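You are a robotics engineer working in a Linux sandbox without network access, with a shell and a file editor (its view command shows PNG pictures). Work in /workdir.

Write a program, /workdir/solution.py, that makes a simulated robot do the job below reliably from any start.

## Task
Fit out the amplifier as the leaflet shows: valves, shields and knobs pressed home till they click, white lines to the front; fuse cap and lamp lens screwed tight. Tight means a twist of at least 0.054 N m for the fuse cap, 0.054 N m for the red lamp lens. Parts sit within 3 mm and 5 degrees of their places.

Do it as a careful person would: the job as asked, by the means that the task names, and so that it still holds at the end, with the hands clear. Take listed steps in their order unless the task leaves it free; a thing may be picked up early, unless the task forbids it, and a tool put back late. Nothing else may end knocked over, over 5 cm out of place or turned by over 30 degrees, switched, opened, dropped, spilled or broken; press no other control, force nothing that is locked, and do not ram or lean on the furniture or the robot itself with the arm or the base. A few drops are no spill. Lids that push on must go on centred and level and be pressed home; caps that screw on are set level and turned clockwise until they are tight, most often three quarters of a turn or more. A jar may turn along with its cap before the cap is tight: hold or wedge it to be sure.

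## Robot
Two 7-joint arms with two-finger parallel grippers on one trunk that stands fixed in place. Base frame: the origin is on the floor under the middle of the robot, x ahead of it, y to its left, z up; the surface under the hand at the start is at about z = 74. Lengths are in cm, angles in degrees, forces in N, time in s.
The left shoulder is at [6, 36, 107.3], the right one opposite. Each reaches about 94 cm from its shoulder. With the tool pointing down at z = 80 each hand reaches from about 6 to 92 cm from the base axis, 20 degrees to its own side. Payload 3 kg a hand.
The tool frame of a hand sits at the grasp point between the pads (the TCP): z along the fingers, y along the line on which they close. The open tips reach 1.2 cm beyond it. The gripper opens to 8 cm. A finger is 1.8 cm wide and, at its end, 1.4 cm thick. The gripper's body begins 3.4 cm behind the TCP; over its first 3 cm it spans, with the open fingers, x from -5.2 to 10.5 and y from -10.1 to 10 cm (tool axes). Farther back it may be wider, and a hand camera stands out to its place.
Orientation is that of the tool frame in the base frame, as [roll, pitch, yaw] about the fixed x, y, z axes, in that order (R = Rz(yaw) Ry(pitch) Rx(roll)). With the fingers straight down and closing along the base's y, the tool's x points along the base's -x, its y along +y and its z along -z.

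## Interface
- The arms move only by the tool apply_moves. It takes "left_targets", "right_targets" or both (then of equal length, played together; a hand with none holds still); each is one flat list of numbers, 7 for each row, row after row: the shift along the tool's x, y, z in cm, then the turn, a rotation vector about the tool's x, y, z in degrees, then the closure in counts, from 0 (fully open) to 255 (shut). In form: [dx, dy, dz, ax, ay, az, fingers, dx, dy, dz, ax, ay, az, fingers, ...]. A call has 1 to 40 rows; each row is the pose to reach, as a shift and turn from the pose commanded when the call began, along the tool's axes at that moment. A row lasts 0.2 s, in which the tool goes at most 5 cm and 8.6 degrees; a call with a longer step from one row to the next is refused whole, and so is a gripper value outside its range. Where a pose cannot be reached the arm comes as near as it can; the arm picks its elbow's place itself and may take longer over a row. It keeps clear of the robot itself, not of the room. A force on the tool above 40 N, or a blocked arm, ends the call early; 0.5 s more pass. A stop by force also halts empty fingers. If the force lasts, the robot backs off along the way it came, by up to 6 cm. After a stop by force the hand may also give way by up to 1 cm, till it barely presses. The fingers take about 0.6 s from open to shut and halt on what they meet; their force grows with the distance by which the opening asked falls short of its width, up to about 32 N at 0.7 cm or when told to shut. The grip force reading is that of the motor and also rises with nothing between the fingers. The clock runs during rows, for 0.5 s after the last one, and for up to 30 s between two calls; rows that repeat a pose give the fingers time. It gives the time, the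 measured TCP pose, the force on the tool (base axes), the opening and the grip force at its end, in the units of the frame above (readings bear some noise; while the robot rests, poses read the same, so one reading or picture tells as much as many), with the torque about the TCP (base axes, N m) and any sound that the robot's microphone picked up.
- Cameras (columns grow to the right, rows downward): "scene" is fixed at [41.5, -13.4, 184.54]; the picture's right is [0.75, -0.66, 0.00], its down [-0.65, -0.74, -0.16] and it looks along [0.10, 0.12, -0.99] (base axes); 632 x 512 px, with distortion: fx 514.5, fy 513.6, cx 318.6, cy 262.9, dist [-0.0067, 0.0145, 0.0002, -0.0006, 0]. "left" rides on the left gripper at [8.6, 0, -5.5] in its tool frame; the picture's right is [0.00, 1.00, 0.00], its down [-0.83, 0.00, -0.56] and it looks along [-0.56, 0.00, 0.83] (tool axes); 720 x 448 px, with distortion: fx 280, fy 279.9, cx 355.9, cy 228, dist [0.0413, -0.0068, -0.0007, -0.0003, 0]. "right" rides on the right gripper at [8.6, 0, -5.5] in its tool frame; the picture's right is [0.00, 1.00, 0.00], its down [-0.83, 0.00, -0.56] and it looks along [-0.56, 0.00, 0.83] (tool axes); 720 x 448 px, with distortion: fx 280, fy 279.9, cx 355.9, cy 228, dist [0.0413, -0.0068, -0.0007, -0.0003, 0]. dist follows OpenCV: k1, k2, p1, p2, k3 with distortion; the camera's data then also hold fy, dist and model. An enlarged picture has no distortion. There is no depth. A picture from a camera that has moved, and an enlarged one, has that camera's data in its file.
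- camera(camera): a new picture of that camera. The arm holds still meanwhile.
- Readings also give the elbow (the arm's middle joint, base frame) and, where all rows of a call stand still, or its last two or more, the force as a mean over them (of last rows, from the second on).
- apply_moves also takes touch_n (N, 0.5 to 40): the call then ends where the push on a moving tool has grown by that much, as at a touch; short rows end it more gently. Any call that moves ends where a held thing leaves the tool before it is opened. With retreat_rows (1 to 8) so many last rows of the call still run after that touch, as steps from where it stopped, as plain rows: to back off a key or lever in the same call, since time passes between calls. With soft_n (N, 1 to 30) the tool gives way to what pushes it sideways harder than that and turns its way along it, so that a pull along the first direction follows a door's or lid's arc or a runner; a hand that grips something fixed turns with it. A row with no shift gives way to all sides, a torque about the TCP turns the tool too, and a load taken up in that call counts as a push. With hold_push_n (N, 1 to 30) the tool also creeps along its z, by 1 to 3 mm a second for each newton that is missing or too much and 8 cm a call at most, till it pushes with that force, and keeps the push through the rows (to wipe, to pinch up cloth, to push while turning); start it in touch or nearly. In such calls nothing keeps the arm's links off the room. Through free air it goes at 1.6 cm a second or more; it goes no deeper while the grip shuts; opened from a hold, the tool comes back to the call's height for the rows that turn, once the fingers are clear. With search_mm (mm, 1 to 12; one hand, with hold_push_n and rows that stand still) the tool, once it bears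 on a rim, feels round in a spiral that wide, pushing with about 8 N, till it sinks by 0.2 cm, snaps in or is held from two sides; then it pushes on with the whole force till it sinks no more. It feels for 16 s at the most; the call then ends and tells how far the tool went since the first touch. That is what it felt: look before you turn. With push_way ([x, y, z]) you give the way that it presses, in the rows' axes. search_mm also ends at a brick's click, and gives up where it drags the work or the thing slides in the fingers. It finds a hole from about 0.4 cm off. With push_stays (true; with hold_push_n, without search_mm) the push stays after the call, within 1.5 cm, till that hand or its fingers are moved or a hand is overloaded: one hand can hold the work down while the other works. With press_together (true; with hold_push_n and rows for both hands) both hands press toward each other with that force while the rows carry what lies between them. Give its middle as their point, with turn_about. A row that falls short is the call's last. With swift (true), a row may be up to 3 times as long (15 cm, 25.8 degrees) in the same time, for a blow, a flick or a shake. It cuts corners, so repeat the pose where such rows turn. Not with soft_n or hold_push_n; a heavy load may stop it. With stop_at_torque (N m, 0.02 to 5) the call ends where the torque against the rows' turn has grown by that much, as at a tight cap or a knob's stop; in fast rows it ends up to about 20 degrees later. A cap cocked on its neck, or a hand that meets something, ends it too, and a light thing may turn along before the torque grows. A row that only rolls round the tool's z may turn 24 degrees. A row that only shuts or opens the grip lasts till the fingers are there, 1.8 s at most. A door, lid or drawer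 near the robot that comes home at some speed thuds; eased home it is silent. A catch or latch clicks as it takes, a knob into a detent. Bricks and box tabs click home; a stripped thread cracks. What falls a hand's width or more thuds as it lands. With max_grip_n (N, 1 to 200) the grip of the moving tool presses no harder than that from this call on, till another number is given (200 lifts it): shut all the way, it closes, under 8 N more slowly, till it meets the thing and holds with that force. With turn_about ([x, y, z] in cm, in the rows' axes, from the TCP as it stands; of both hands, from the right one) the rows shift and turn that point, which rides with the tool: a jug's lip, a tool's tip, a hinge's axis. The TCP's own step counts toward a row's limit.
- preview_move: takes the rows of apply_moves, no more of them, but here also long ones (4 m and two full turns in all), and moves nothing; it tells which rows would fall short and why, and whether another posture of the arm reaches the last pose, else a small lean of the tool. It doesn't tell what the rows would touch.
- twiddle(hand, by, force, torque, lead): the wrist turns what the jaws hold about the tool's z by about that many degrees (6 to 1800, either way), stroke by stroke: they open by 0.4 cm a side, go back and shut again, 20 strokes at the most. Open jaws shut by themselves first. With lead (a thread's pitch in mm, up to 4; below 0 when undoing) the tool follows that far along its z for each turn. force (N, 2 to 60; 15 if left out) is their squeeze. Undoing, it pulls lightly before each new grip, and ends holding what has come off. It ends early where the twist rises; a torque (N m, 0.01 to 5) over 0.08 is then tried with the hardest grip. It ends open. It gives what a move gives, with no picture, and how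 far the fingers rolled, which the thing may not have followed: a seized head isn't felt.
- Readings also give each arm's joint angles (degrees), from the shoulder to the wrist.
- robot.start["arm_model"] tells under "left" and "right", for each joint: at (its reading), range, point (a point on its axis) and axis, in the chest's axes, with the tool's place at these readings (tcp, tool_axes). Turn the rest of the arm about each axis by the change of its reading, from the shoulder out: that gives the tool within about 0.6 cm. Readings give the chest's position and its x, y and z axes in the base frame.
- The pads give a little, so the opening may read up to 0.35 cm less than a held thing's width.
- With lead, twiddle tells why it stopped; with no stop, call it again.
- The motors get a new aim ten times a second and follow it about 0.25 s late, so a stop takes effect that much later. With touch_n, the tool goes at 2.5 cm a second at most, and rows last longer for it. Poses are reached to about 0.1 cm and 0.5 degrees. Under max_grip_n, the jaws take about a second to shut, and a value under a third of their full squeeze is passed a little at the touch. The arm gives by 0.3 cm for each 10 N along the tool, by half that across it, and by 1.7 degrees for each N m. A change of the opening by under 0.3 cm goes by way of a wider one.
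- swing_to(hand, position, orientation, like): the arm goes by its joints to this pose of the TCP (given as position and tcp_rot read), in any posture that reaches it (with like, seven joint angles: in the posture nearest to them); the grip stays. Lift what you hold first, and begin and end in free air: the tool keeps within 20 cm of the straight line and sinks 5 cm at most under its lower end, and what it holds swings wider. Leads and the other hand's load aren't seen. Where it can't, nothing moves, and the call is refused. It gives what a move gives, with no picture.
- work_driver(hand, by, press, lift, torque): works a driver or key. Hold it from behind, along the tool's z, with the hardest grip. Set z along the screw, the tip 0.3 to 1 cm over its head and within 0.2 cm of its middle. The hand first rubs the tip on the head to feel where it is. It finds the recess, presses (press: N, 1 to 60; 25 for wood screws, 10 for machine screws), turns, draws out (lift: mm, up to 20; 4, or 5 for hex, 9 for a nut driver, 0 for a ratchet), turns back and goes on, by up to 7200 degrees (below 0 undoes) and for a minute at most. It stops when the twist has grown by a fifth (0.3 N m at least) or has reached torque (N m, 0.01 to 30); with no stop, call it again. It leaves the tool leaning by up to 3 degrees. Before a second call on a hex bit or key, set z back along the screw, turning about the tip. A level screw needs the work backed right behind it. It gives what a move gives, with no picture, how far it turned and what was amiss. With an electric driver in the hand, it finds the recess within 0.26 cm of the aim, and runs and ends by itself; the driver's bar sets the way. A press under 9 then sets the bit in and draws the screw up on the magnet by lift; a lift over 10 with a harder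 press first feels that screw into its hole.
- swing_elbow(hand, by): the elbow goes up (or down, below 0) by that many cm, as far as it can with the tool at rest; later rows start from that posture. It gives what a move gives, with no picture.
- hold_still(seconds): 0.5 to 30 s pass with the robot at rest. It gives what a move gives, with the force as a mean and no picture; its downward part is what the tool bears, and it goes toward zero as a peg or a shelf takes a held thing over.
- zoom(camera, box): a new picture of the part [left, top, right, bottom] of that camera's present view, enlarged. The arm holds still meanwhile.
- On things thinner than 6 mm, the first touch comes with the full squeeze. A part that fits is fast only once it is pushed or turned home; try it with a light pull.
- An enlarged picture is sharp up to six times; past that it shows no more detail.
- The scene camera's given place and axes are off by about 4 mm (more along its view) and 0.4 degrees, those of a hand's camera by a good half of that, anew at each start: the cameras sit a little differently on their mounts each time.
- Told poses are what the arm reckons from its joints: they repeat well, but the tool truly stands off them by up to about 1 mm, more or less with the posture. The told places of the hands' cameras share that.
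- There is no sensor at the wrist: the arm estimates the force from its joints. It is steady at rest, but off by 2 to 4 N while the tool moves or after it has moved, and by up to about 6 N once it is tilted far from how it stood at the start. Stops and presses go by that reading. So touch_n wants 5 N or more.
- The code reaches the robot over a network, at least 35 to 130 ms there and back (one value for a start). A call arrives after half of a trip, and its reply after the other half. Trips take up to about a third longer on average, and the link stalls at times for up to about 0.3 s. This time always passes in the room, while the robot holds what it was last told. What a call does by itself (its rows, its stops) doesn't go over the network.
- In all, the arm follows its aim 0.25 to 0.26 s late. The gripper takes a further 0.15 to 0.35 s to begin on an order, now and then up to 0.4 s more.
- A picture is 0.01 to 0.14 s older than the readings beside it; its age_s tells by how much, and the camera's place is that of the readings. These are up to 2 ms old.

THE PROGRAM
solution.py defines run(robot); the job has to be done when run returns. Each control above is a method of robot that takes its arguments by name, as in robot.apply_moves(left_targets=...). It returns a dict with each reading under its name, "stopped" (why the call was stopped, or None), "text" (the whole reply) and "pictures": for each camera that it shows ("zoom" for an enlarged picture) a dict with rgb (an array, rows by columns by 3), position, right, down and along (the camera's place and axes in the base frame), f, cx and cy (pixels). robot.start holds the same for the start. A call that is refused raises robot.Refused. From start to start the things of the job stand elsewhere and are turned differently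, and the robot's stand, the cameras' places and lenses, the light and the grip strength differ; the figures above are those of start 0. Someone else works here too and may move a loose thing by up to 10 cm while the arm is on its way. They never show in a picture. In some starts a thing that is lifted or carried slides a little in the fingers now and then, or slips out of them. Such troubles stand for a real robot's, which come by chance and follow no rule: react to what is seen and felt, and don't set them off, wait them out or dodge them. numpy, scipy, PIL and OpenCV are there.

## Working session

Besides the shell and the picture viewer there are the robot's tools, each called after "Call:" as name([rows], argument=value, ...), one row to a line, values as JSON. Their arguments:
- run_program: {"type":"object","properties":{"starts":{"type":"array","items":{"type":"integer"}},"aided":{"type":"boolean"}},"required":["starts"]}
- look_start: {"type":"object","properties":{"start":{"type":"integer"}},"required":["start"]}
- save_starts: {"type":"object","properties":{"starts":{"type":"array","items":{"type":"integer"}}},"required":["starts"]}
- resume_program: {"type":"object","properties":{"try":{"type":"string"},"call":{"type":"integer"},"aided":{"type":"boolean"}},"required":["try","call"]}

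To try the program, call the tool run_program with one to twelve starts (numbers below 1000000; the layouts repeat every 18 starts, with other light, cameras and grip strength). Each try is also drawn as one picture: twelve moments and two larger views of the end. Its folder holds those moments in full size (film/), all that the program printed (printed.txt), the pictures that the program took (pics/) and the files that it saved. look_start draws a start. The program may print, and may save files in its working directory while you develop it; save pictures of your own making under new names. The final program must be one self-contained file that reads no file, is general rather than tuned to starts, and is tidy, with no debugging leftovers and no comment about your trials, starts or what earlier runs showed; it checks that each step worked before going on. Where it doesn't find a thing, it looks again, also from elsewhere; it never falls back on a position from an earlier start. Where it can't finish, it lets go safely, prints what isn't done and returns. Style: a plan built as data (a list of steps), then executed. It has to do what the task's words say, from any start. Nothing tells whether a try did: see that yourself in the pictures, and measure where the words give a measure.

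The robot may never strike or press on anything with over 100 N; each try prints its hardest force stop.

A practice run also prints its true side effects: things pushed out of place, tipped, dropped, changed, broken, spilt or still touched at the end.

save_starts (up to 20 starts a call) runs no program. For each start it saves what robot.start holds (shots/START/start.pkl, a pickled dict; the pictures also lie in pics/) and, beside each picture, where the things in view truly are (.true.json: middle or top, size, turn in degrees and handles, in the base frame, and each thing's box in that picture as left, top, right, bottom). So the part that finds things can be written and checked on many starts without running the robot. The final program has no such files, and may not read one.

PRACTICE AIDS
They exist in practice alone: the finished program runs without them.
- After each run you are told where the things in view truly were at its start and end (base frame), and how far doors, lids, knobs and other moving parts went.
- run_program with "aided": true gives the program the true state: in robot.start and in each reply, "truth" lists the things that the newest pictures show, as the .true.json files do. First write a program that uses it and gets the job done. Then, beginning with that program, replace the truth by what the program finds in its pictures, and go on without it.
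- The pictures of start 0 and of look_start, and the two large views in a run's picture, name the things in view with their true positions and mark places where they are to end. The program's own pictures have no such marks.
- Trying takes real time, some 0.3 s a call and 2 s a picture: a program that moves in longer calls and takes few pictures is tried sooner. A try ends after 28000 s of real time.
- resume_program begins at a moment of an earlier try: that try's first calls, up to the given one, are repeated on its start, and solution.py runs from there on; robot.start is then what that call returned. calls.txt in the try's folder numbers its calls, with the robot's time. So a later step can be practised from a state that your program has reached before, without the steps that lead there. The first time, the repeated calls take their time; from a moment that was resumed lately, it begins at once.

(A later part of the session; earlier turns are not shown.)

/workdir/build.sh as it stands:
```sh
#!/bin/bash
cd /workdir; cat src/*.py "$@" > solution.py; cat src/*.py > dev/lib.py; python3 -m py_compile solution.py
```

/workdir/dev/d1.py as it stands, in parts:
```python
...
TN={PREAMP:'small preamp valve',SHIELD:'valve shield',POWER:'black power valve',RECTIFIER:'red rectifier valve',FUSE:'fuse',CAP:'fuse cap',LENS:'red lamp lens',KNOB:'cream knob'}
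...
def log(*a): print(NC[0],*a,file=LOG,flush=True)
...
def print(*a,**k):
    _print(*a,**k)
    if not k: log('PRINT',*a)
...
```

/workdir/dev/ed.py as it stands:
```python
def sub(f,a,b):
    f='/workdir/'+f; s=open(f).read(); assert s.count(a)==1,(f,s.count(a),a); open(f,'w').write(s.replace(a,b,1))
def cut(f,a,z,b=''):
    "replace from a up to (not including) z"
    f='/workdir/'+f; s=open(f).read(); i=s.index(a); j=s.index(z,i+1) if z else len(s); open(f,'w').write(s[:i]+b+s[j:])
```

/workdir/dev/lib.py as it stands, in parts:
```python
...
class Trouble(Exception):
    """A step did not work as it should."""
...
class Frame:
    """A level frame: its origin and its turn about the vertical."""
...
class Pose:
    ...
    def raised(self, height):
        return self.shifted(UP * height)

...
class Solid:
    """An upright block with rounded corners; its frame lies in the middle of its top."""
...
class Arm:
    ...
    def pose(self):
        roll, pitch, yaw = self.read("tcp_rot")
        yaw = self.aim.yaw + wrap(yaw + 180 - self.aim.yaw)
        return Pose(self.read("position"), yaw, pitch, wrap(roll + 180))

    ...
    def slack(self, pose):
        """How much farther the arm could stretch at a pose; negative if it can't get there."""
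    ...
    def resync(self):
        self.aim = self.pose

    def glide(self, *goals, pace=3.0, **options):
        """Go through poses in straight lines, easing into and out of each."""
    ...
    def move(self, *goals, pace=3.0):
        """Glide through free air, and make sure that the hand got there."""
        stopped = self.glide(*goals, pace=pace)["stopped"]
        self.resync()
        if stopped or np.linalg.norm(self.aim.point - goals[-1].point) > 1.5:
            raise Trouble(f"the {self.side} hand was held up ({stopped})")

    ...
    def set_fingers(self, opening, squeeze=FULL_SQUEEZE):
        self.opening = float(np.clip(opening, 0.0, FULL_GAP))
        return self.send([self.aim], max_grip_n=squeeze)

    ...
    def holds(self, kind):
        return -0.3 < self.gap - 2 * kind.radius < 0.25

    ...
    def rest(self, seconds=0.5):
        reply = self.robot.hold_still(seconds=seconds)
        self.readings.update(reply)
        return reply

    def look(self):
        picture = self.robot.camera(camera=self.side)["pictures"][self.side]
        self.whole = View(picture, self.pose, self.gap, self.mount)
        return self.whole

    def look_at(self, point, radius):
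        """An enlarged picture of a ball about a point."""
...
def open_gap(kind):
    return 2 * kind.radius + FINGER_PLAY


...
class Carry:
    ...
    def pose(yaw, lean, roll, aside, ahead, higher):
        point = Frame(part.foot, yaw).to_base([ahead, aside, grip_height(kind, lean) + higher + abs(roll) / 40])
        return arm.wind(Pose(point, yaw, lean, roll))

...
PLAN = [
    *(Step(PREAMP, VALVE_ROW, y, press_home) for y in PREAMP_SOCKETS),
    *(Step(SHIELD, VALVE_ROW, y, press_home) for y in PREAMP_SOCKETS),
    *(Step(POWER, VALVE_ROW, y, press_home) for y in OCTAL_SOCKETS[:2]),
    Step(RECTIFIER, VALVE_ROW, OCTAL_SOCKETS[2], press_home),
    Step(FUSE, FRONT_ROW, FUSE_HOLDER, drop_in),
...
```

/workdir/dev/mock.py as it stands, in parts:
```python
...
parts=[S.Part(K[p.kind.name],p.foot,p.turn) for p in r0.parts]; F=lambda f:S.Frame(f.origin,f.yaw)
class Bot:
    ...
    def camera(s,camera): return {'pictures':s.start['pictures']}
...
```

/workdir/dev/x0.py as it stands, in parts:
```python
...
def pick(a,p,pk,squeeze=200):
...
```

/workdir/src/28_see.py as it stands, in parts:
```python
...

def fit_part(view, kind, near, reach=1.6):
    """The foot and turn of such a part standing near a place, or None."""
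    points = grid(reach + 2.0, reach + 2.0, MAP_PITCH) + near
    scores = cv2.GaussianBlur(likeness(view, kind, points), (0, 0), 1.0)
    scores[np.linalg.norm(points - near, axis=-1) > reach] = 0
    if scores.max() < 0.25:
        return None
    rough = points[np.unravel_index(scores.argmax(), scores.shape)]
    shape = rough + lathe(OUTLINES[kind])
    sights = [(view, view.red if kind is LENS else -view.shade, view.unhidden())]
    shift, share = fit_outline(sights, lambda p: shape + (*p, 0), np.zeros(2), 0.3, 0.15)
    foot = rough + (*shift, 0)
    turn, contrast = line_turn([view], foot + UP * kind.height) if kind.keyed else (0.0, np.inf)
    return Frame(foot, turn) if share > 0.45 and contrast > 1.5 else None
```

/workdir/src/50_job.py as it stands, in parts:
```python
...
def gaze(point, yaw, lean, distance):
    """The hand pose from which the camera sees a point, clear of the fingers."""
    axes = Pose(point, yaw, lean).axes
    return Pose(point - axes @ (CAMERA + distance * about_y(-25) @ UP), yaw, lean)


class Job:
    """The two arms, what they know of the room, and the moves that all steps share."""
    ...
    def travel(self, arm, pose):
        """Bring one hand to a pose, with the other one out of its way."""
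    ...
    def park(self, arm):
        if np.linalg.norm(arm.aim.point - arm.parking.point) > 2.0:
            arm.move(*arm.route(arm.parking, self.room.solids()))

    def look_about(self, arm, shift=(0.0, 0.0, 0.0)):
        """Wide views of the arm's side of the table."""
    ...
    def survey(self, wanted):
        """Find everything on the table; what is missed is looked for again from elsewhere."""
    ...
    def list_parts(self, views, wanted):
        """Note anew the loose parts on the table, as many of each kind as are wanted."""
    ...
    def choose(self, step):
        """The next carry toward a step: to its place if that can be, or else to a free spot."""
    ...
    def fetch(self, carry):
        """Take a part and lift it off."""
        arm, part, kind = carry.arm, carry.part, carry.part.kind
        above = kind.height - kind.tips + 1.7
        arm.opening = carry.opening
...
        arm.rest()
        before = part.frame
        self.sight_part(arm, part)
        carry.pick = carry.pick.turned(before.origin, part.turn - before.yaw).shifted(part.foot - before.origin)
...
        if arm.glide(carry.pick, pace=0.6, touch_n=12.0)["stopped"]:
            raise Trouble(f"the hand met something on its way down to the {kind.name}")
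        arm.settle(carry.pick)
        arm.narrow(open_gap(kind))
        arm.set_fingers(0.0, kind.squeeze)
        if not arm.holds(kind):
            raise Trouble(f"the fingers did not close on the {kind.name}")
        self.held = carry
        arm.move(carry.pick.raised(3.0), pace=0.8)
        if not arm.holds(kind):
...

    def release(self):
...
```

View /workdir/v/a.png

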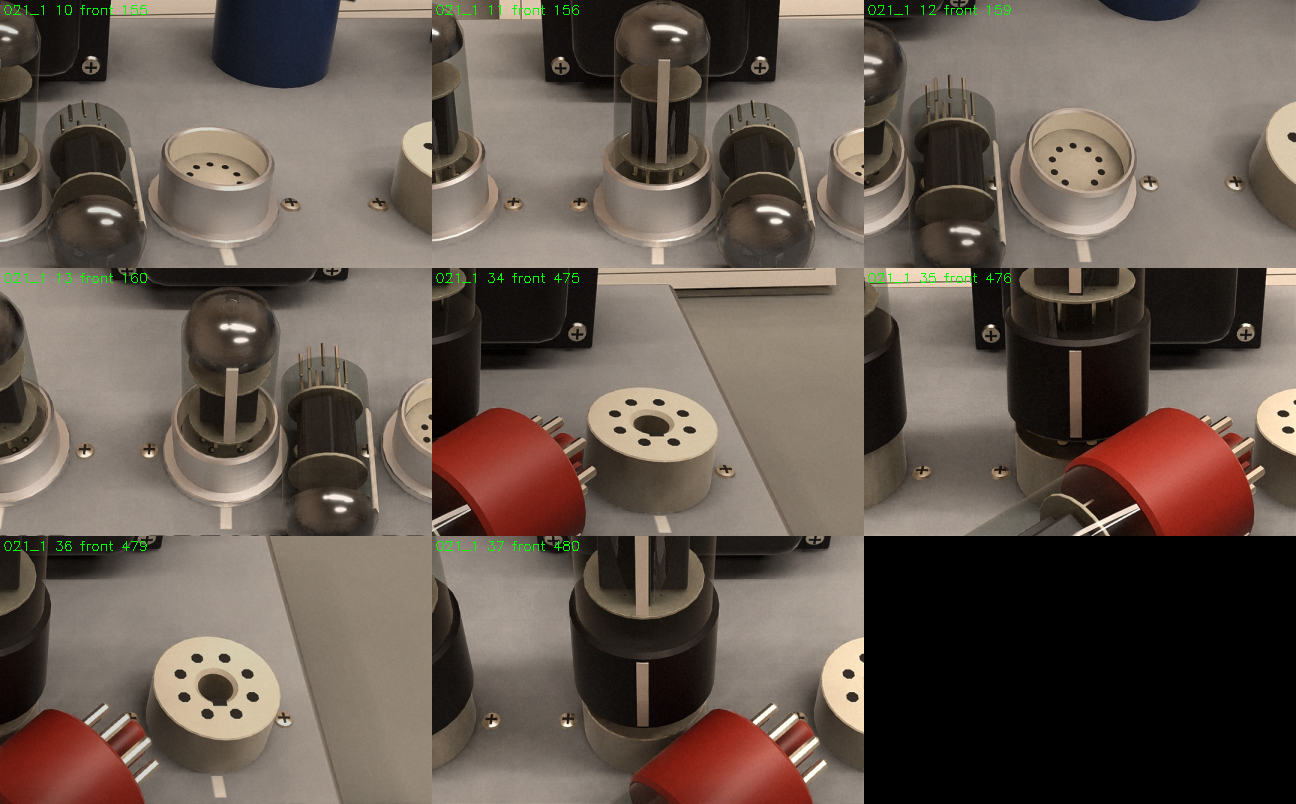

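```bash
cd /workdir && python3 - <<'EOF'
import sys; sys.path.insert(0,'dev')
from ed import *
sub('src/50_job.py','''        self.travel(arm, carry.pick.raised(above))
        arm.rest()
''','''        vantage = carry.pick.raised(above)
        while vantage.lean > 0 and arm.slack(steeper := replace(vantage, lean=vantage.lean - 5).raised(1.0)) > 0.6:
            vantage = steeper
        self.travel(arm, vantage)
        arm.rest()
''')
sub('src/50_job.py','''        arm.move(carry.pick.raised(above - 1.2))
''','''        arm.move(carry.pick.raised(above), carry.pick.raised(above - 1.2))
''')
sub('src/50_job.py','''        arm.move(carry.pick.raised(3.0), pace=0.8)
''','''        arm.move(carry.pick.raised(3.0), pace=0.8)
        if not arm.holds(kind):
            raise Trouble("it slipped out of the fingers")
''')
sub('src/28_see.py','reach=1.2','reach=1.6')
EOF
cat > dev/x11.py <<'EOF'
def _run(robot):
    j=Job(robot); j.survey([s.kind for s in PLAN]); i=0; tries=0
    while i<len(PLAN):
        s=PLAN[i]; c=None
        try:
            c,f=j.choose(s); j.fetch(c); f(j,c); c.part.foot,c.part.turn=c.goal.origin,c.goal.yaw
            if f is s.fasten: c.part.fitted=True; i+=1; tries=0
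        except Trouble as t:
            tries+=1; print('step',i,s.kind.name,str(t)[:75])
            if c is None: i+=1; continue
            a=c.arm; log('TROUBLE at',a.pose.point,'t=%.0f'%a.readings['clock'],'gap',a.gap); was=j.held; j.held=None; lost=not a.holds(s.kind)
            if not lost and was: a.glide(a.aim.raised(.1))
            a.resync(); a.set_fingers(open_gap(s.kind)); a.set_fingers(open_gap(s.kind)); a.robot.tag='lost'; a.look(); a.move(a.aim.raised(max(0,min(6,95-a.aim.point[2]))))
            a.robot.tag='again'; views=[v for b in j.arms for v in j.look_about(b)]
            for b in j.arms: j.park(b)
            r=robot.camera(camera='scene'); OUT.append(('scene',dict(r['pictures']['scene'],truth=r['truth'])))
            T=[t for t in r['truth'] if t['name']==TN[s.kind] and all(np.hypot(*(t['centre']-p.foot)[:2])>1 for p in j.room.parts if p is not c.part and p.kind is s.kind)]
            for t in T:
                log('  NOW',t['centre'],'yaw',t['yaw'],'tilt',t['tilt'],'was',c.part.foot,c.part.turn)
                if was:
                    p=np.array(t['centre']); a.robot.tag='close'
                    for yaw in (0,-70*a.sign):
                        g=gaze(p,yaw,-15,22)
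                        if a.slack(g)>1: j.travel(a,g); a.rest(); a.look(); a.look_at(p,6)
                    j.room.clutter.append(Solid(Frame(np.r_[p[:2],t['foot_top_z'][1]]),0,0,max(s.kind.radius,s.kind.height/3*(t['tilt']>20))))
            if was or tries>1:
                if was: j.room.parts.remove(c.part)
                i+=1; tries=0
            j.list_parts(views,[s.kind for s in PLAN[i:]])
    for a in j.arms: j.park(a)
EOF
./build.sh dev/d1.py dev/x11.py && timeout 250 python3 dev/mock.py 1
```

```text
clock 1315.29999999999
```

Call:
run_program(starts=[0,2,3,4,5,6,7,8,9,10,11,13], aided=true)

```text
start 0: the program ran to its end; ended at 1813 s after 1166 calls; force stops 0; side effects: none; picture: runs/022_start0/film.png
truly, at the start (base frame, cm): fuse middle [56.8, 22.5, 75.9], turned -63.0 degrees; small preamp valve middle [60.6, 24.4, 77.7], turned -63.0 degrees; valve shield middle [82.2, -23.1, 76.9], turned -94.0 degrees; small preamp valve middle [66.8, 27.6, 77.7], turned -63.0 degrees; valve shield middle [72.0, -21.9, 76.9], turned -81.0 degrees; small preamp valve middle [73.0, 30.8, 77.7], turned -63.0 degrees; valve shield middle [74.5, -28.1, 76.9], turned -112.0 degrees; black power valve middle [63.0, 32.4, 79.5], turned -63.0 degrees; black power valve middle [69.3, 35.6, 79.5], turned -63.0 degrees; red rectifier valve middle [56.8, 29.2, 78.7], turned -63.0 degrees; cream knob middle [61.3, -21.5, 74.8], turned -93.0 degrees; cream knob middle [45.7, -24.3, 74.8], turned 25.0 degrees; cream knob middle [51.9, -25.1, 74.8], turned -71.0 degrees; cream knob middle [60.0, -26.4, 74.8], turned -57.0 degrees; cream knob middle [65.3, -21.7, 74.8], turned -58.0 degrees; fuse cap middle [92.6, -26.7, 75.0], turned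 -88.0 degrees
truly, at the end (base frame, cm): small preamp valve middle [61.7, 27.6, 76.8], turned -18.0 degrees; valve shield middle [65.4, 2.2, 82.7], turned 135.0 degrees; small preamp valve middle [65.4, 2.2, 82.4], turned -91.0 degrees; valve shield middle [65.4, 7.6, 82.7], turned -80.0 degrees; small preamp valve middle [65.4, 7.6, 82.4], turned -91.0 degrees; valve shield middle [65.4, 13.0, 82.7], turned 111.0 degrees; black power valve middle [65.5, -3.7, 84.8], turned -91.0 degrees; black power valve middle [65.5, -9.4, 84.8], turned -91.0 degrees; red rectifier valve middle [65.4, -15.1, 84.0], turned -90.0 degrees; cream knob middle [59.1, -5.8, 80.7], turned -90.0 degrees; cream knob middle [52.8, 0.3, 74.8], turned -169.0 degrees; cream knob middle [59.1, 13.0, 80.7], turned -90.0 degrees; cream knob middle [59.1, 3.6, 80.7], turned -89.0 degrees; cream knob middle [59.1, -1.1, 80.7], turned -90.0 degrees; fuse cap middle [59.1, -15.2, 82.2], turned -108.0 degrees; red lamp lens middle [59.1, -10.5, 81.4], turned -154.0 degrees
step 0 preamp valve the left hand was held up (stopped in row 8 (left hand): the held thing lef
step 11 lamp lens it did not sit down on its thread
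step 13 knob the right hand was held up (stopped in row 11 (right hand): the held thing

start 2: the program ran to its end; ended at 1338 s after 918 calls; force stops 0; side effects: none; picture: runs/022_start2/film.png
truly, at the start (base frame, cm): fuse middle [64.6, 27.6, 75.9], turned -71.0 degrees; small preamp valve middle [68.6, 28.9, 77.7], turned -71.0 degrees; valve shield middle [72.5, -18.7, 76.9], turned -107.0 degrees; small preamp valve middle [75.2, 31.2, 77.7], turned -71.0 degrees; valve shield middle [78.6, -24.0, 76.9], turned -110.0 degrees; small preamp valve middle [81.9, 33.4, 77.7], turned -71.0 degrees; valve shield middle [83.7, -32.4, 76.9], turned -88.0 degrees; black power valve middle [72.2, 36.5, 79.5], turned -71.0 degrees; black power valve middle [78.8, 38.7, 79.5], turned -71.0 degrees; red rectifier valve middle [65.5, 34.2, 78.7], turned -71.0 degrees; cream knob middle [54.2, -17.9, 74.8], turned -114.0 degrees; cream knob middle [55.1, -21.9, 74.8], turned -88.0 degrees; cream knob middle [61.9, -24.9, 74.8], turned -100.0 degrees; cream knob middle [58.6, -17.7, 74.8], turned 82.0 degrees; cream knob middle [67.9, -21.1, 74.8], turned -106.0 degrees; fuse cap middle [48.5, -11.0, 75.0], turned -121.0 degrees
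truly, at the end (base frame, cm): red rectifier valve middle [65.4, -10.1, 84.0], turned -90.0 degrees; cream knob middle [54.1, -17.6, 74.8], turned -113.0 degrees; cream knob middle [54.9, -22.8, 74.8], turned -95.0 degrees; cream knob middle [58.6, -17.7, 74.8], turned 82.0 degrees; cream knob middle [67.9, -21.1, 74.8], turned -106.0 degrees; fuse cap middle [59.1, -10.2, 82.2], turned -77.0 degrees; red lamp lens middle [59.1, -5.5, 81.4], turned 146.0 degrees; red jack plug middle [61.2, -38.3, 74.7], turned -90.0 degrees; red jack plug middle [61.2, -42.7, 74.7], turned -90.0 degrees; yellow jack plug middle [61.2, -46.8, 74.7], turned -90.0 degrees; red patch lead middle [73.1, -40.5, 74.3]; amplifier chassis middle [66.0, 4.0, 80.0], turned -90.0 degrees; yellow jack plug middle [61.2, -51.2, 74.7], turned -90.0 degrees; yellow patch lead middle [73.1, -49.0, 74.3]; leaflet middle [92.6, -6.4, 87.3], turned -88.0 degrees
step 6 power valve the fingers did not close on the power valve
step 11 lamp lens it did not sit down on its thread
step 13 knob the left hand was held up (out of reach)
CRASH Trouble('the left hand was held up (out of reach)')

start 3: the program ran to its end; ended at 1500 s after 966 calls; force stops 0; side effects: none; picture: runs/022_start3/film.png
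truly, at the start (base frame, cm): fuse middle [67.0, 36.3, 75.9], turned -112.0 degrees; small preamp valve middle [70.8, 34.7, 77.7], turned -112.0 degrees; valve shield middle [84.8, -16.8, 76.9], turned -90.0 degrees; small preamp valve middle [77.3, 32.1, 77.7], turned -112.0 degrees; valve shield middle [81.7, -26.9, 76.9], turned -73.0 degrees; small preamp valve middle [83.8, 29.4, 77.7], turned -112.0 degrees; valve shield middle [85.5, -32.6, 76.9], turned -115.0 degrees; black power valve middle [78.5, 38.1, 79.5], turned -112.0 degrees; black power valve middle [85.0, 35.4, 79.5], turned -112.0 degrees; red rectifier valve middle [72.0, 40.7, 78.7], turned -112.0 degrees; cream knob middle [74.3, -24.0, 74.8], turned -118.0 degrees; cream knob middle [55.1, -16.2, 74.8], turned -114.0 degrees; cream knob middle [52.9, -21.5, 74.8], turned -97.0 degrees; cream knob middle [69.0, -18.9, 74.8], turned -46.0 degrees; cream knob middle [67.6, -29.3, 74.8], turned -59.0 degrees; fuse cap middle [67.0, -24.2, 75.0], turned 111.0 degrees
truly, at the end (base frame, cm): small preamp valve middle [70.4, 18.0, 82.4], turned -91.0 degrees; valve shield middle [70.4, 7.2, 82.8], turned -30.0 degrees; small preamp valve middle [70.4, 12.6, 82.4], turned -90.0 degrees; valve shield middle [70.4, 12.6, 82.8], turned 42.0 degrees; small preamp valve middle [70.4, 7.2, 82.4], turned -90.0 degrees; valve shield middle [70.4, 18.0, 82.8], turned -55.0 degrees; black power valve middle [70.4, 1.3, 84.8], turned -91.0 degrees; black power valve middle [70.4, -4.4, 84.8], turned -90.0 degrees; red rectifier valve middle [70.4, -10.1, 84.0], turned -90.0 degrees; cream knob middle [60.4, 5.7, 74.8], turned -89.0 degrees; cream knob middle [64.1, 18.0, 80.7], turned -90.0 degrees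; cream knob middle [64.1, 13.3, 80.7], turned -90.0 degrees; cream knob middle [69.0, -18.9, 74.8], turned -46.0 degrees; cream knob middle [67.6, -29.3, 74.8], turned -59.0 degrees; fuse cap middle [64.1, -10.2, 82.2], turned 126.0 degrees; red lamp lens middle [64.1, -5.5, 81.4], turned -122.0 degrees
step 3 shield it did not click
step 4 shield it did not click
step 5 shield it did not click
step 11 lamp lens it did not sit down on its thread
step 14 knob the right hand was held up (out of reach)
CRASH Trouble('the right hand was held up (out of reach)')

start 4: the program ran to its end; ended at 1031 s after 724 calls; force stops 1, the hardest at 43 N; side effects: none; picture: runs/022_start4/film.png
truly, at the start (base frame, cm): fuse middle [58.5, 15.5, 75.9], turned -64.0 degrees; small preamp valve middle [62.3, 17.4, 77.7], turned -64.0 degrees; valve shield middle [75.3, -27.0, 76.9], turned -113.0 degrees; small preamp valve middle [68.6, 20.4, 77.7], turned -64.0 degrees; valve shield middle [73.1, -42.2, 76.9], turned -89.0 degrees; small preamp valve middle [74.9, 23.5, 77.7], turned -64.0 degrees; valve shield middle [80.6, -40.0, 76.9], turned -67.0 degrees; black power valve middle [64.9, 25.3, 79.5], turned -64.0 degrees; black power valve middle [71.1, 28.4, 79.5], turned -64.0 degrees; red rectifier valve middle [58.6, 22.2, 78.7], turned -64.0 degrees; cream knob middle [55.9, -28.4, 74.8], turned -107.0 degrees; cream knob middle [74.6, -36.0, 74.8], turned -99.0 degrees; cream knob middle [52.6, -36.0, 74.8], turned -84.0 degrees; cream knob middle [78.9, -34.2, 74.8], turned -111.0 degrees; cream knob middle [66.4, -38.7, 74.8], turned -83.0 degrees; fuse cap middle [82.8, -44.7, 75.0], turned 24.0 degrees
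truly, at the end (base frame, cm): fuse middle [64.8, -20.3, 81.2], turned 148.0 degrees; small preamp valve middle [70.4, 8.0, 82.4], turned -89.0 degrees; valve shield middle [70.4, 8.0, 82.7], turned -75.0 degrees; small preamp valve middle [70.7, -2.8, 82.4], turned -88.0 degrees; valve shield middle [70.6, 2.6, 82.7], turned -148.0 degrees; small preamp valve middle [70.5, 2.6, 82.4], turned -87.0 degrees; valve shield middle [70.7, -2.8, 82.7], turned -84.0 degrees; black power valve middle [70.9, -8.7, 84.8], turned -89.0 degrees; black power valve middle [71.0, -14.4, 84.8], turned -87.0 degrees; red rectifier valve middle [71.1, -20.1, 84.0], turned -88.0 degrees; cream knob middle [55.9, -28.4, 74.8], turned -107.0 degrees; cream knob middle [74.6, -36.0, 74.8], turned -99.0 degrees; cream knob middle [52.6, -36.0, 74.8], turned -84.0 degrees; cream knob middle [78.9, -34.2, 74.8], turned -111.0 degrees; cream knob middle [66.4, -38.7, 74.8], turned -83.0 degrees; fuse cap middle [61.3, -20.0, 75.0], turned -179.0 degrees
step 10 fuse cap the fuse cap is not where it was seen
step 10 fuse cap it did not sit down on its thread
step 11 lamp lens it came off its thread
CRASH Trouble('the left hand was held up (stopped in row 22 (left hand): the arm was blocked; the commanded pose is now the measured one)')

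start 5: the program ran to its end; ended at 1778 s after 1239 calls; force stops 0; side effects: none; picture: runs/022_start5/film.png
truly, at the start (base frame, cm): fuse middle [54.7, 28.2, 75.9], turned -60.0 degrees; small preamp valve middle [58.3, 30.3, 77.7], turned -60.0 degrees; valve shield middle [77.9, -21.0, 76.9], turned -99.0 degrees; small preamp valve middle [64.4, 33.8, 77.7], turned -60.0 degrees; valve shield middle [71.9, -24.9, 76.9], turned -124.0 degrees; small preamp valve middle [70.5, 37.3, 77.7], turned -60.0 degrees; valve shield middle [79.7, -31.5, 76.9], turned -88.0 degrees; black power valve middle [60.4, 38.4, 79.5], turned -60.0 degrees; black power valve middle [66.4, 41.9, 79.5], turned -60.0 degrees; red rectifier valve middle [54.3, 34.9, 78.7], turned -60.0 degrees; cream knob middle [46.5, -8.0, 74.8], turned -127.0 degrees; cream knob middle [49.7, -24.1, 74.8], turned -89.0 degrees; cream knob middle [66.8, -32.8, 74.8], turned -121.0 degrees; cream knob middle [62.5, -18.4, 74.8], turned 17.0 degrees; cream knob middle [65.0, -26.7, 74.8], turned -116.0 degrees; fuse cap middle [71.3, -15.8, 75.0], turned 67.0 degrees
truly, at the end (base frame, cm): fuse middle [59.1, -10.2, 81.2], turned 90.0 degrees; valve shield middle [65.4, 12.6, 82.7], turned 177.0 degrees; valve shield middle [65.4, 18.0, 82.8], turned 95.0 degrees; valve shield middle [65.4, 7.2, 82.7], turned -124.0 degrees; black power valve middle [65.6, 1.3, 84.8], turned -91.0 degrees; black power valve middle [65.5, -4.4, 84.8], turned -92.0 degrees; red rectifier valve middle [65.5, -10.1, 84.0], turned -90.0 degrees; cream knob middle [59.1, 18.0, 80.7], turned -89.0 degrees; cream knob middle [59.1, 13.3, 80.7], turned -90.0 degrees; cream knob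 middle [57.4, 7.1, 80.4], turned -90.0 degrees; cream knob middle [62.5, -18.4, 74.8], turned 17.0 degrees; cream knob middle [65.0, -26.7, 74.8], turned -116.0 degrees; fuse cap middle [59.1, -10.2, 82.2], turned 23.0 degrees; red lamp lens middle [59.1, -5.5, 81.0], turned -178.0 degrees; red patch lead middle [73.1, -40.5, 74.3]; valve rack middle [61.8, 35.8, 74.9], turned -60.0 degrees
step 3 shield it did not click
step 14 knob the right hand was held up (out of reach)
CRASH Trouble('the right hand was held up (out of reach)')

start 6: the program ran to its end; ended at 2001 s after 1418 calls; force stops 1, the hardest at 40 N; side effects: none; picture: runs/022_start6/film.png
truly, at the start (base frame, cm): fuse middle [57.9, 26.5, 75.9], turned -77.0 degrees; small preamp valve middle [62.0, 27.4, 77.7], turned -77.0 degrees; valve shield middle [84.6, -26.4, 76.9], turned -76.0 degrees; small preamp valve middle [68.8, 29.0, 77.7], turned -77.0 degrees; valve shield middle [70.2, -33.5, 76.9], turned -102.0 degrees; small preamp valve middle [75.7, 30.5, 77.7], turned -77.0 degrees; valve shield middle [85.4, -31.8, 76.9], turned -147.0 degrees; black power valve middle [66.4, 34.6, 79.5], turned -77.0 degrees; black power valve middle [73.2, 36.1, 79.5], turned -77.0 degrees; red rectifier valve middle [59.5, 33.0, 78.7], turned -77.0 degrees; cream knob middle [51.9, -21.6, 74.8], turned -115.0 degrees; cream knob middle [47.6, -18.6, 74.8], turned -76.0 degrees; cream knob middle [49.1, -31.1, 74.8], turned -89.0 degrees; cream knob middle [59.0, -25.3, 74.8], turned -111.0 degrees; cream knob middle [73.3, -20.8, 74.8], turned -3.0 degrees; fuse cap middle [54.3, -33.2, 75.0], turned 79.0 degrees
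truly, at the end (base frame, cm): small preamp valve middle [65.4, 13.0, 82.4], turned -91.0 degrees; valve shield middle [65.4, 2.2, 82.7], turned -50.0 degrees; small preamp valve middle [65.4, 7.6, 82.3], turned -89.0 degrees; valve shield middle [65.4, 13.0, 82.7], turned -92.0 degrees; small preamp valve middle [65.4, 2.2, 82.4], turned -90.0 degrees; valve shield middle [65.4, 7.6, 82.7], turned -82.0 degrees; black power valve middle [65.4, -3.7, 84.8], turned -90.0 degrees; black power valve middle [65.5, -9.4, 84.8], turned -91.0 degrees; red rectifier valve middle [65.4, -15.1, 84.0], turned -90.0 degrees; cream knob middle [59.1, -1.1, 80.7], turned -90.0 degrees; cream knob middle [59.1, 13.0, 80.7], turned -92.0 degrees; cream knob middle [59.1, 8.3, 80.7], turned -90.0 degrees; cream knob middle [59.1, -5.8, 80.7], turned -90.0 degrees; cream knob middle [59.1, 3.6, 80.7], turned -90.0 degrees; fuse cap middle [59.1, -15.2, 82.2], turned 147.0 degrees; red lamp lens middle [59.1, -10.5, 81.0], turned 96.0 degrees
step 16 knob the hand met something on its way down to the knob

start 7: the program ran to its end; ended at 1807 s after 1342 calls; force stops 0; side effects: none; picture: runs/022_start7/film.png
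truly, at the start (base frame, cm): fuse middle [61.5, 22.4, 75.9], turned -91.0 degrees; small preamp valve middle [65.7, 22.4, 77.7], turned -91.0 degrees; valve shield middle [74.9, -25.0, 76.9], turned -73.0 degrees; small preamp valve middle [72.7, 22.2, 77.7], turned -91.0 degrees; valve shield middle [80.7, -20.0, 76.9], turned -105.0 degrees; small preamp valve middle [79.7, 22.1, 77.7], turned -91.0 degrees; valve shield middle [72.0, -30.1, 76.9], turned -101.0 degrees; black power valve middle [71.7, 28.2, 79.5], turned -91.0 degrees; black power valve middle [78.7, 28.1, 79.5], turned -91.0 degrees; red rectifier valve middle [64.7, 28.4, 78.7], turned -91.0 degrees; cream knob middle [50.1, -11.3, 74.8], turned -121.0 degrees; cream knob middle [54.7, -33.8, 74.8], turned -118.0 degrees; cream knob middle [59.7, -34.3, 74.8], turned -84.0 degrees; cream knob middle [59.7, -24.5, 74.8], turned -144.0 degrees; cream knob middle [67.4, -29.8, 74.8], turned 18.0 degrees; fuse cap middle [83.1, -31.5, 75.0], turned -87.0 degrees
truly, at the end (base frame, cm): fuse middle [59.1, -15.2, 81.2], turned 59.0 degrees; valve shield middle [65.4, 7.6, 82.7], turned -93.0 degrees; valve shield middle [65.4, 2.2, 82.7], turned -150.0 degrees; valve shield middle [65.4, 13.0, 82.7], turned -110.0 degrees; black power valve middle [65.4, -3.7, 84.8], turned -89.0 degrees; black power valve middle [65.5, -9.4, 84.8], turned -91.0 degrees; red rectifier valve middle [65.4, -15.1, 84.0], turned -89.0 degrees; cream knob middle [59.1, -1.1, 80.7], turned -89.0 degrees; cream knob middle [59.1, 3.6, 80.7], turned -90.0 degrees; cream knob middle [59.1, -5.8, 80.7], turned -90.0 degrees; fuse cap middle [59.1, -15.2, 82.2], turned -41.0 degrees; red lamp lens middle [59.1,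 -10.5, 81.0], turned 87.0 degrees; red jack plug middle [61.2, -43.3, 74.7], turned -90.0 degrees; red jack plug middle [61.2, -47.7, 74.7], turned -90.0 degrees; yellow jack plug middle [61.2, -51.8, 74.7], turned -90.0 degrees; yellow jack plug middle [61.2, -56.2, 74.7], turned -90.0 degrees

start 8: the program did not end by itself; ended at 24696 s after 16664 calls; force stops 0; side effects: amp fuse cap is still touched; picture: runs/022_start8/film.png
truly, at the start (base frame, cm): fuse middle [62.8, 34.9, 75.9], turned -91.0 degrees; small preamp valve middle [67.0, 34.9, 77.7], turned -91.0 degrees; valve shield middle [79.2, -15.0, 76.9], turned -59.0 degrees; small preamp valve middle [74.0, 34.8, 77.7], turned -91.0 degrees; valve shield middle [88.7, -20.2, 76.9], turned -114.0 degrees; small preamp valve middle [81.0, 34.7, 77.7], turned -91.0 degrees; valve shield middle [79.1, -30.8, 76.9], turned -86.0 degrees; black power valve middle [72.9, 40.8, 79.5], turned -91.0 degrees; black power valve middle [79.9, 40.7, 79.5], turned -91.0 degrees; red rectifier valve middle [65.9, 40.9, 78.7], turned -91.0 degrees; cream knob middle [69.3, -12.5, 74.8], turned -67.0 degrees; cream knob middle [50.0, -12.7, 74.8], turned 121.0 degrees; cream knob middle [57.6, -25.2, 74.8], turned -80.0 degrees; cream knob middle [60.1, -14.3, 74.8], turned -97.0 degrees; cream knob middle [79.2, -23.3, 74.8], turned 108.0 degrees; fuse cap middle [88.1, -27.1, 75.0], turned -54.0 degrees
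truly, at the end (base frame, cm): fuse middle [57.8, -5.2, 81.1], turned 106.0 degrees; small preamp valve middle [65.4, 23.0, 82.3], turned -89.0 degrees; valve shield middle [65.4, 17.6, 82.7], turned -19.0 degrees; small preamp valve middle [65.4, 17.6, 82.4], turned -90.0 degrees; valve shield middle [65.4, 12.2, 82.7], turned -24.0 degrees; small preamp valve middle [65.4, 12.2, 82.4], turned -90.0 degrees; valve shield middle [65.4, 23.0, 82.7], turned -132.0 degrees; black power valve middle [65.5, 6.3, 84.8], turned -90.0 degrees; black power valve middle [65.4, 0.6, 84.8], turned -91.0 degrees; red rectifier valve middle [65.5, -5.1, 84.0], turned -89.0 degrees; cream knob middle [69.3, -12.5, 74.8], turned -67.0 degrees; cream knob middle [50.0, -12.7, 74.8], turned 121.0 degrees; cream knob middle [57.6, -25.2, 74.8], turned -80.0 degrees; cream knob middle [60.1, -14.3, 74.8], turned -97.0 degrees; cream knob middle [79.2, -23.3, 74.8], turned 108.0 degrees; fuse cap middle [44.2, -22.1, 78.0], turned 126.0 degrees
step 9 fuse it did not go into its holder

start 9: the program ran to its end; ended at 1542 s after 1043 calls; force stops 0; side effects: none; picture: runs/022_start9/film.png
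truly, at the start (base frame, cm): fuse middle [57.9, 43.3, 75.9], turned -119.0 degrees; small preamp valve middle [61.6, 41.3, 77.7], turned -119.0 degrees; valve shield middle [77.6, -11.8, 76.9], turned -127.0 degrees; small preamp valve middle [67.7, 37.9, 77.7], turned -119.0 degrees; valve shield middle [77.6, -17.6, 76.9], turned -78.0 degrees; small preamp valve middle [73.9, 34.6, 77.7], turned -119.0 degrees; valve shield middle [78.1, -29.8, 76.9], turned -97.0 degrees; black power valve middle [69.5, 43.8, 79.5], turned -119.0 degrees; black power valve middle [75.7, 40.4, 79.5], turned -119.0 degrees; red rectifier valve middle [63.4, 47.1, 78.7], turned -119.0 degrees; cream knob middle [47.2, -8.7, 74.8], turned -77.0 degrees; cream knob middle [56.0, -14.7, 74.8], turned -118.0 degrees; cream knob middle [71.5, -21.7, 74.8], turned -54.0 degrees; cream knob middle [69.6, -11.2, 74.8], turned -149.0 degrees; cream knob middle [65.3, -25.0, 74.8], turned -119.0 degrees; fuse cap middle [47.2, -1.4, 75.0], turned 68.0 degrees
truly, at the end (base frame, cm): small preamp valve middle [65.4, 23.0, 82.4], turned -90.0 degrees; valve shield middle [65.4, 17.6, 82.7], turned -62.0 degrees; small preamp valve middle [65.4, 17.6, 82.4], turned -89.0 degrees; valve shield middle [65.4, 23.0, 82.7], turned 7.0 degrees; small preamp valve middle [65.4, 12.2, 82.4], turned -89.0 degrees; valve shield middle [65.4, 12.2, 82.7], turned 124.0 degrees; black power valve middle [65.4, 6.3, 84.8], turned -90.0 degrees; black power valve middle [75.8, 40.3, 79.5], turned -135.0 degrees; red rectifier valve middle [65.4, -5.1, 84.0], turned -93.0 degrees; cream knob middle [59.1, 23.0, 80.7], turned -91.0 degrees; cream knob middle [59.1, 8.9, 80.7], turned -91.0 degrees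; cream knob middle [59.1, 13.6, 80.7], turned -90.0 degrees; cream knob middle [59.1, 4.2, 80.7], turned -93.0 degrees; cream knob middle [59.1, 18.3, 80.7], turned -90.0 degrees; fuse cap middle [59.1, -5.2, 82.2], turned -102.0 degrees; red lamp lens middle [59.1, -0.5, 81.4], turned -82.0 degrees
step 7 power valve it slipped out of the fingers
step 11 lamp lens it did not sit down on its thread

start 10: the program ran to its end; ended at 1611 s after 1064 calls; force stops 0; side effects: none; picture: runs/022_start10/film.png
truly, at the start (base frame, cm): fuse middle [67.6, 27.6, 75.9], turned -79.0 degrees; small preamp valve middle [71.7, 28.4, 77.7], turned -79.0 degrees; valve shield middle [77.9, -19.3, 76.9], turned -111.0 degrees; small preamp valve middle [78.6, 29.7, 77.7], turned -79.0 degrees; valve shield middle [75.3, -28.9, 76.9], turned -70.0 degrees; small preamp valve middle [85.5, 30.9, 77.7], turned -79.0 degrees; valve shield middle [82.3, -29.5, 76.9], turned -104.0 degrees; black power valve middle [76.3, 35.3, 79.5], turned -79.0 degrees; black power valve middle [83.2, 36.6, 79.5], turned -79.0 degrees; red rectifier valve middle [69.4, 34.1, 78.7], turned -79.0 degrees; cream knob middle [60.1, -20.9, 74.8], turned -92.0 degrees; cream knob middle [62.1, -27.3, 74.8], turned -74.0 degrees; cream knob middle [69.2, -33.4, 74.8], turned -121.0 degrees; cream knob middle [67.6, -17.2, 74.8], turned -67.0 degrees; cream knob middle [70.4, -24.9, 74.8], turned -119.0 degrees; fuse cap middle [84.2, -35.1, 75.0], turned 160.0 degrees
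truly, at the end (base frame, cm): small preamp valve middle [70.4, 18.0, 82.4], turned -91.0 degrees; valve shield middle [70.4, 7.2, 82.7], turned 10.0 degrees; small preamp valve middle [70.4, 12.6, 82.4], turned -90.0 degrees; valve shield middle [70.4, 18.0, 82.7], turned -144.0 degrees; small preamp valve middle [70.4, 7.2, 82.4], turned -90.0 degrees; valve shield middle [70.4, 12.6, 82.7], turned 1.0 degrees; black power valve middle [70.5, 1.3, 84.8], turned -90.0 degrees; black power valve middle [70.4, -4.4, 84.8], turned -90.0 degrees; red rectifier valve middle [70.5, -10.1, 84.0], turned -90.0 degrees; cream knob middle [64.1, 3.9, 80.7], turned -91.0 degrees; cream knob middle [64.1, 8.6, 80.7], turned -90.0 degrees; cream knob middle [64.1, 18.0, 80.7], turned -70.0 degrees; cream knob middle [64.1, -0.8, 80.7], turned -90.0 degrees; cream knob middle [64.1, 13.3, 80.7], turned -90.0 degrees; fuse cap middle [64.1, -10.2, 82.2], turned 146.0 degrees; red lamp lens middle [64.1, -5.5, 81.4], turned 162.0 degrees
step 11 lamp lens it did not sit down on its thread
step 12 knob it did not click

start 11: the program ran to its end; ended at 684 s after 425 calls; force stops 0; side effects: none; picture: runs/022_start11/film.png
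truly, at the start (base frame, cm): fuse middle [53.4, 32.2, 75.9], turned -121.0 degrees; small preamp valve middle [57.0, 30.0, 77.7], turned -121.0 degrees; valve shield middle [87.3, -18.3, 76.9], turned -106.0 degrees; small preamp valve middle [63.0, 26.5, 77.7], turned -121.0 degrees; valve shield middle [89.9, -25.8, 76.9], turned -95.0 degrees; small preamp valve middle [69.1, 22.9, 77.7], turned -121.0 degrees; valve shield middle [73.2, -36.8, 76.9], turned -102.0 degrees; black power valve middle [65.1, 32.2, 79.5], turned -121.0 degrees; black power valve middle [71.1, 28.6, 79.5], turned -121.0 degrees; red rectifier valve middle [59.1, 35.8, 78.7], turned -121.0 degrees; cream knob middle [60.6, -24.8, 74.8], turned -96.0 degrees; cream knob middle [53.5, -20.7, 74.8], turned -61.0 degrees; cream knob middle [58.3, -29.4, 74.8], turned -126.0 degrees; cream knob middle [76.5, -20.6, 74.8], turned -81.0 degrees; cream knob middle [71.2, -21.1, 74.8], turned -96.0 degrees; fuse cap middle [91.9, -18.6, 75.0], turned 103.0 degrees
truly, at the end (base frame, cm): fuse middle [53.4, 32.2, 75.9], turned -121.0 degrees; valve shield middle [40.7, -4.2, 76.9], turned 39.0 degrees; small preamp valve middle [65.4, 7.6, 82.4], turned -90.0 degrees; valve shield middle [65.4, 2.2, 82.7], turned -140.0 degrees; small preamp valve middle [65.4, 2.2, 82.4], turned -89.0 degrees; valve shield middle [65.4, 13.0, 82.7], turned -46.0 degrees; black power valve middle [65.1, 32.2, 79.5], turned -121.0 degrees; black power valve middle [71.1, 28.6, 79.5], turned -121.0 degrees; red rectifier valve middle [59.1, 35.8, 78.7], turned -121.0 degrees; cream knob middle [60.6, -24.8, 74.8], turned -96.0 degrees; cream knob middle [53.5, -20.7, 74.8], turned -61.0 degrees; cream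 knob middle [58.3, -29.4, 74.8], turned -126.0 degrees; cream knob middle [76.5, -20.6, 74.8], turned -81.0 degrees; cream knob middle [71.2, -21.1, 74.8], turned -96.0 degrees; fuse cap middle [91.9, -18.6, 75.0], turned 103.0 degrees; red lamp lens middle [43.2, -30.2, 75.0], turned -92.0 degrees
step 4 shield the right hand was held up (stopped in row 30 (right hand): the held thing 
step 6 power valve the fingers did not close on the power valve
step 6 power valve the rack is not where it was seen
step 7 power valve the rack is not where it was seen
CRASH Trouble('the right hand was held up (out of reach)')

start 13: the program ran to its end; ended at 1300 s after 861 calls; force stops 0; side effects: none; picture: runs/022_start13/film.png
truly, at the start (base frame, cm): fuse middle [57.9, 17.0, 75.9], turned -82.0 degrees; small preamp valve middle [62.1, 17.6, 77.7], turned -82.0 degrees; valve shield middle [71.4, -30.0, 76.9], turned -76.0 degrees; small preamp valve middle [69.0, 18.6, 77.7], turned -82.0 degrees; valve shield middle [81.2, -31.6, 76.9], turned -125.0 degrees; small preamp valve middle [76.0, 19.6, 77.7], turned -82.0 degrees; valve shield middle [78.1, -37.4, 76.9], turned -63.0 degrees; black power valve middle [67.0, 24.4, 79.5], turned -82.0 degrees; black power valve middle [73.9, 25.4, 79.5], turned -82.0 degrees; red rectifier valve middle [60.1, 23.4, 78.7], turned -82.0 degrees; cream knob middle [54.5, -27.9, 74.8], turned -116.0 degrees; cream knob middle [58.8, -38.3, 74.8], turned -77.0 degrees; cream knob middle [57.9, -34.2, 74.8], turned 88.0 degrees; cream knob middle [75.8, -31.3, 74.8], turned -87.0 degrees; cream knob middle [59.6, -28.1, 74.8], turned -104.0 degrees; fuse cap middle [44.6, -19.0, 75.0], turned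 39.0 degrees
truly, at the end (base frame, cm): fuse middle [57.9, 17.0, 75.9], turned -82.0 degrees; small preamp valve middle [65.4, 8.0, 82.4], turned -91.0 degrees; valve shield middle [65.4, 8.0, 82.7], turned -66.0 degrees; small preamp valve middle [65.4, 2.6, 82.4], turned -90.0 degrees; valve shield middle [65.4, -2.8, 82.7], turned -88.0 degrees; small preamp valve middle [65.4, -2.8, 82.4], turned -90.0 degrees; valve shield middle [65.4, 2.6, 82.7], turned -26.0 degrees; black power valve middle [65.5, -8.7, 84.8], turned -90.0 degrees; black power valve middle [65.4, -14.4, 84.8], turned -90.0 degrees; red rectifier valve middle [65.5, -20.1, 84.0], turned -90.0 degrees; cream knob middle [54.5, -27.9, 74.8], turned -116.0 degrees; cream knob middle [58.8, -38.3, 74.8], turned -77.0 degrees; cream knob middle [52.0, -33.2, 74.8], turned 87.0 degrees; cream knob middle [75.8, -31.3, 74.8], turned -87.0 degrees; cream knob middle [59.6, -28.1, 74.8], turned -104.0 degrees; fuse cap middle [59.1, -20.2, 82.2], turned 115.0 degrees
step 9 fuse the rack is not where it was seen
step 9 fuse the rack is not where it was seen
step 11 lamp lens it did not sit down on its thread
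step 12 knob the knob is not where it was seen
CRASH Trouble('the right hand was held up (out of reach)')
```

```bash
cd /workdir && ls -la runs/022_start8 | head; grep -h "TROUBLE\|NOW\|PRINT\|pop\|thud\|crack" runs/022_start{0,2,3,4,5,6,9,10,11,13}/log.txt | cut -c1-170 | head -5; for s in 0 2 3 4 5 6 7 9 10 11 13; do stat -c '%y' runs/022_start$s/log.txt; done | cut -c12-19 | tr '\n' ' '
```

```text
total 2156
drwxr-xr-x  4 agent agent    4096 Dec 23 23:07 .
drwxr-xr-x 67 agent agent    4096 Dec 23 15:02 ..
-rw-r--r--  1 agent agent  430909 Jan  1  1970 calls.txt
drwxr-xr-x  2 agent agent    4096 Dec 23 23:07 film
-rw-r--r--  1 agent agent 1255976 Jan  1  1970 film.png
-rw-r--r--  1 agent agent  284744 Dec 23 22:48 log.txt
drwxr-xr-x  2 agent agent  135168 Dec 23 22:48 pics
-rw-r--r--  1 agent agent      42 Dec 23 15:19 printed.txt
-rw-r--r--  1 agent agent   65787 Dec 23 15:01 solution.py
69 PRINT step 0 preamp valve the left hand was held up (stopped in row 8 (left hand): the held thing lef
69 TROUBLE at [60.98 23.59 88.04] t=140 gap 0.0
98   NOW [61.7, 27.6, 76.8] yaw -18.0 tilt 91 was [60.58 24.39 75.1 ] 26.89153061577871
851 PRINT step 11 lamp lens it did not sit down on its thread
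851 TROUBLE at [ 59.1  -10.52  82.04] t=1294 gap 1.69
15:44:25 15:33:56 15:37:26 15:25:46 15:46:07 15:51:15 15:47:00 15:39:49 15:42:10 15:17:12 15:34:23 
```

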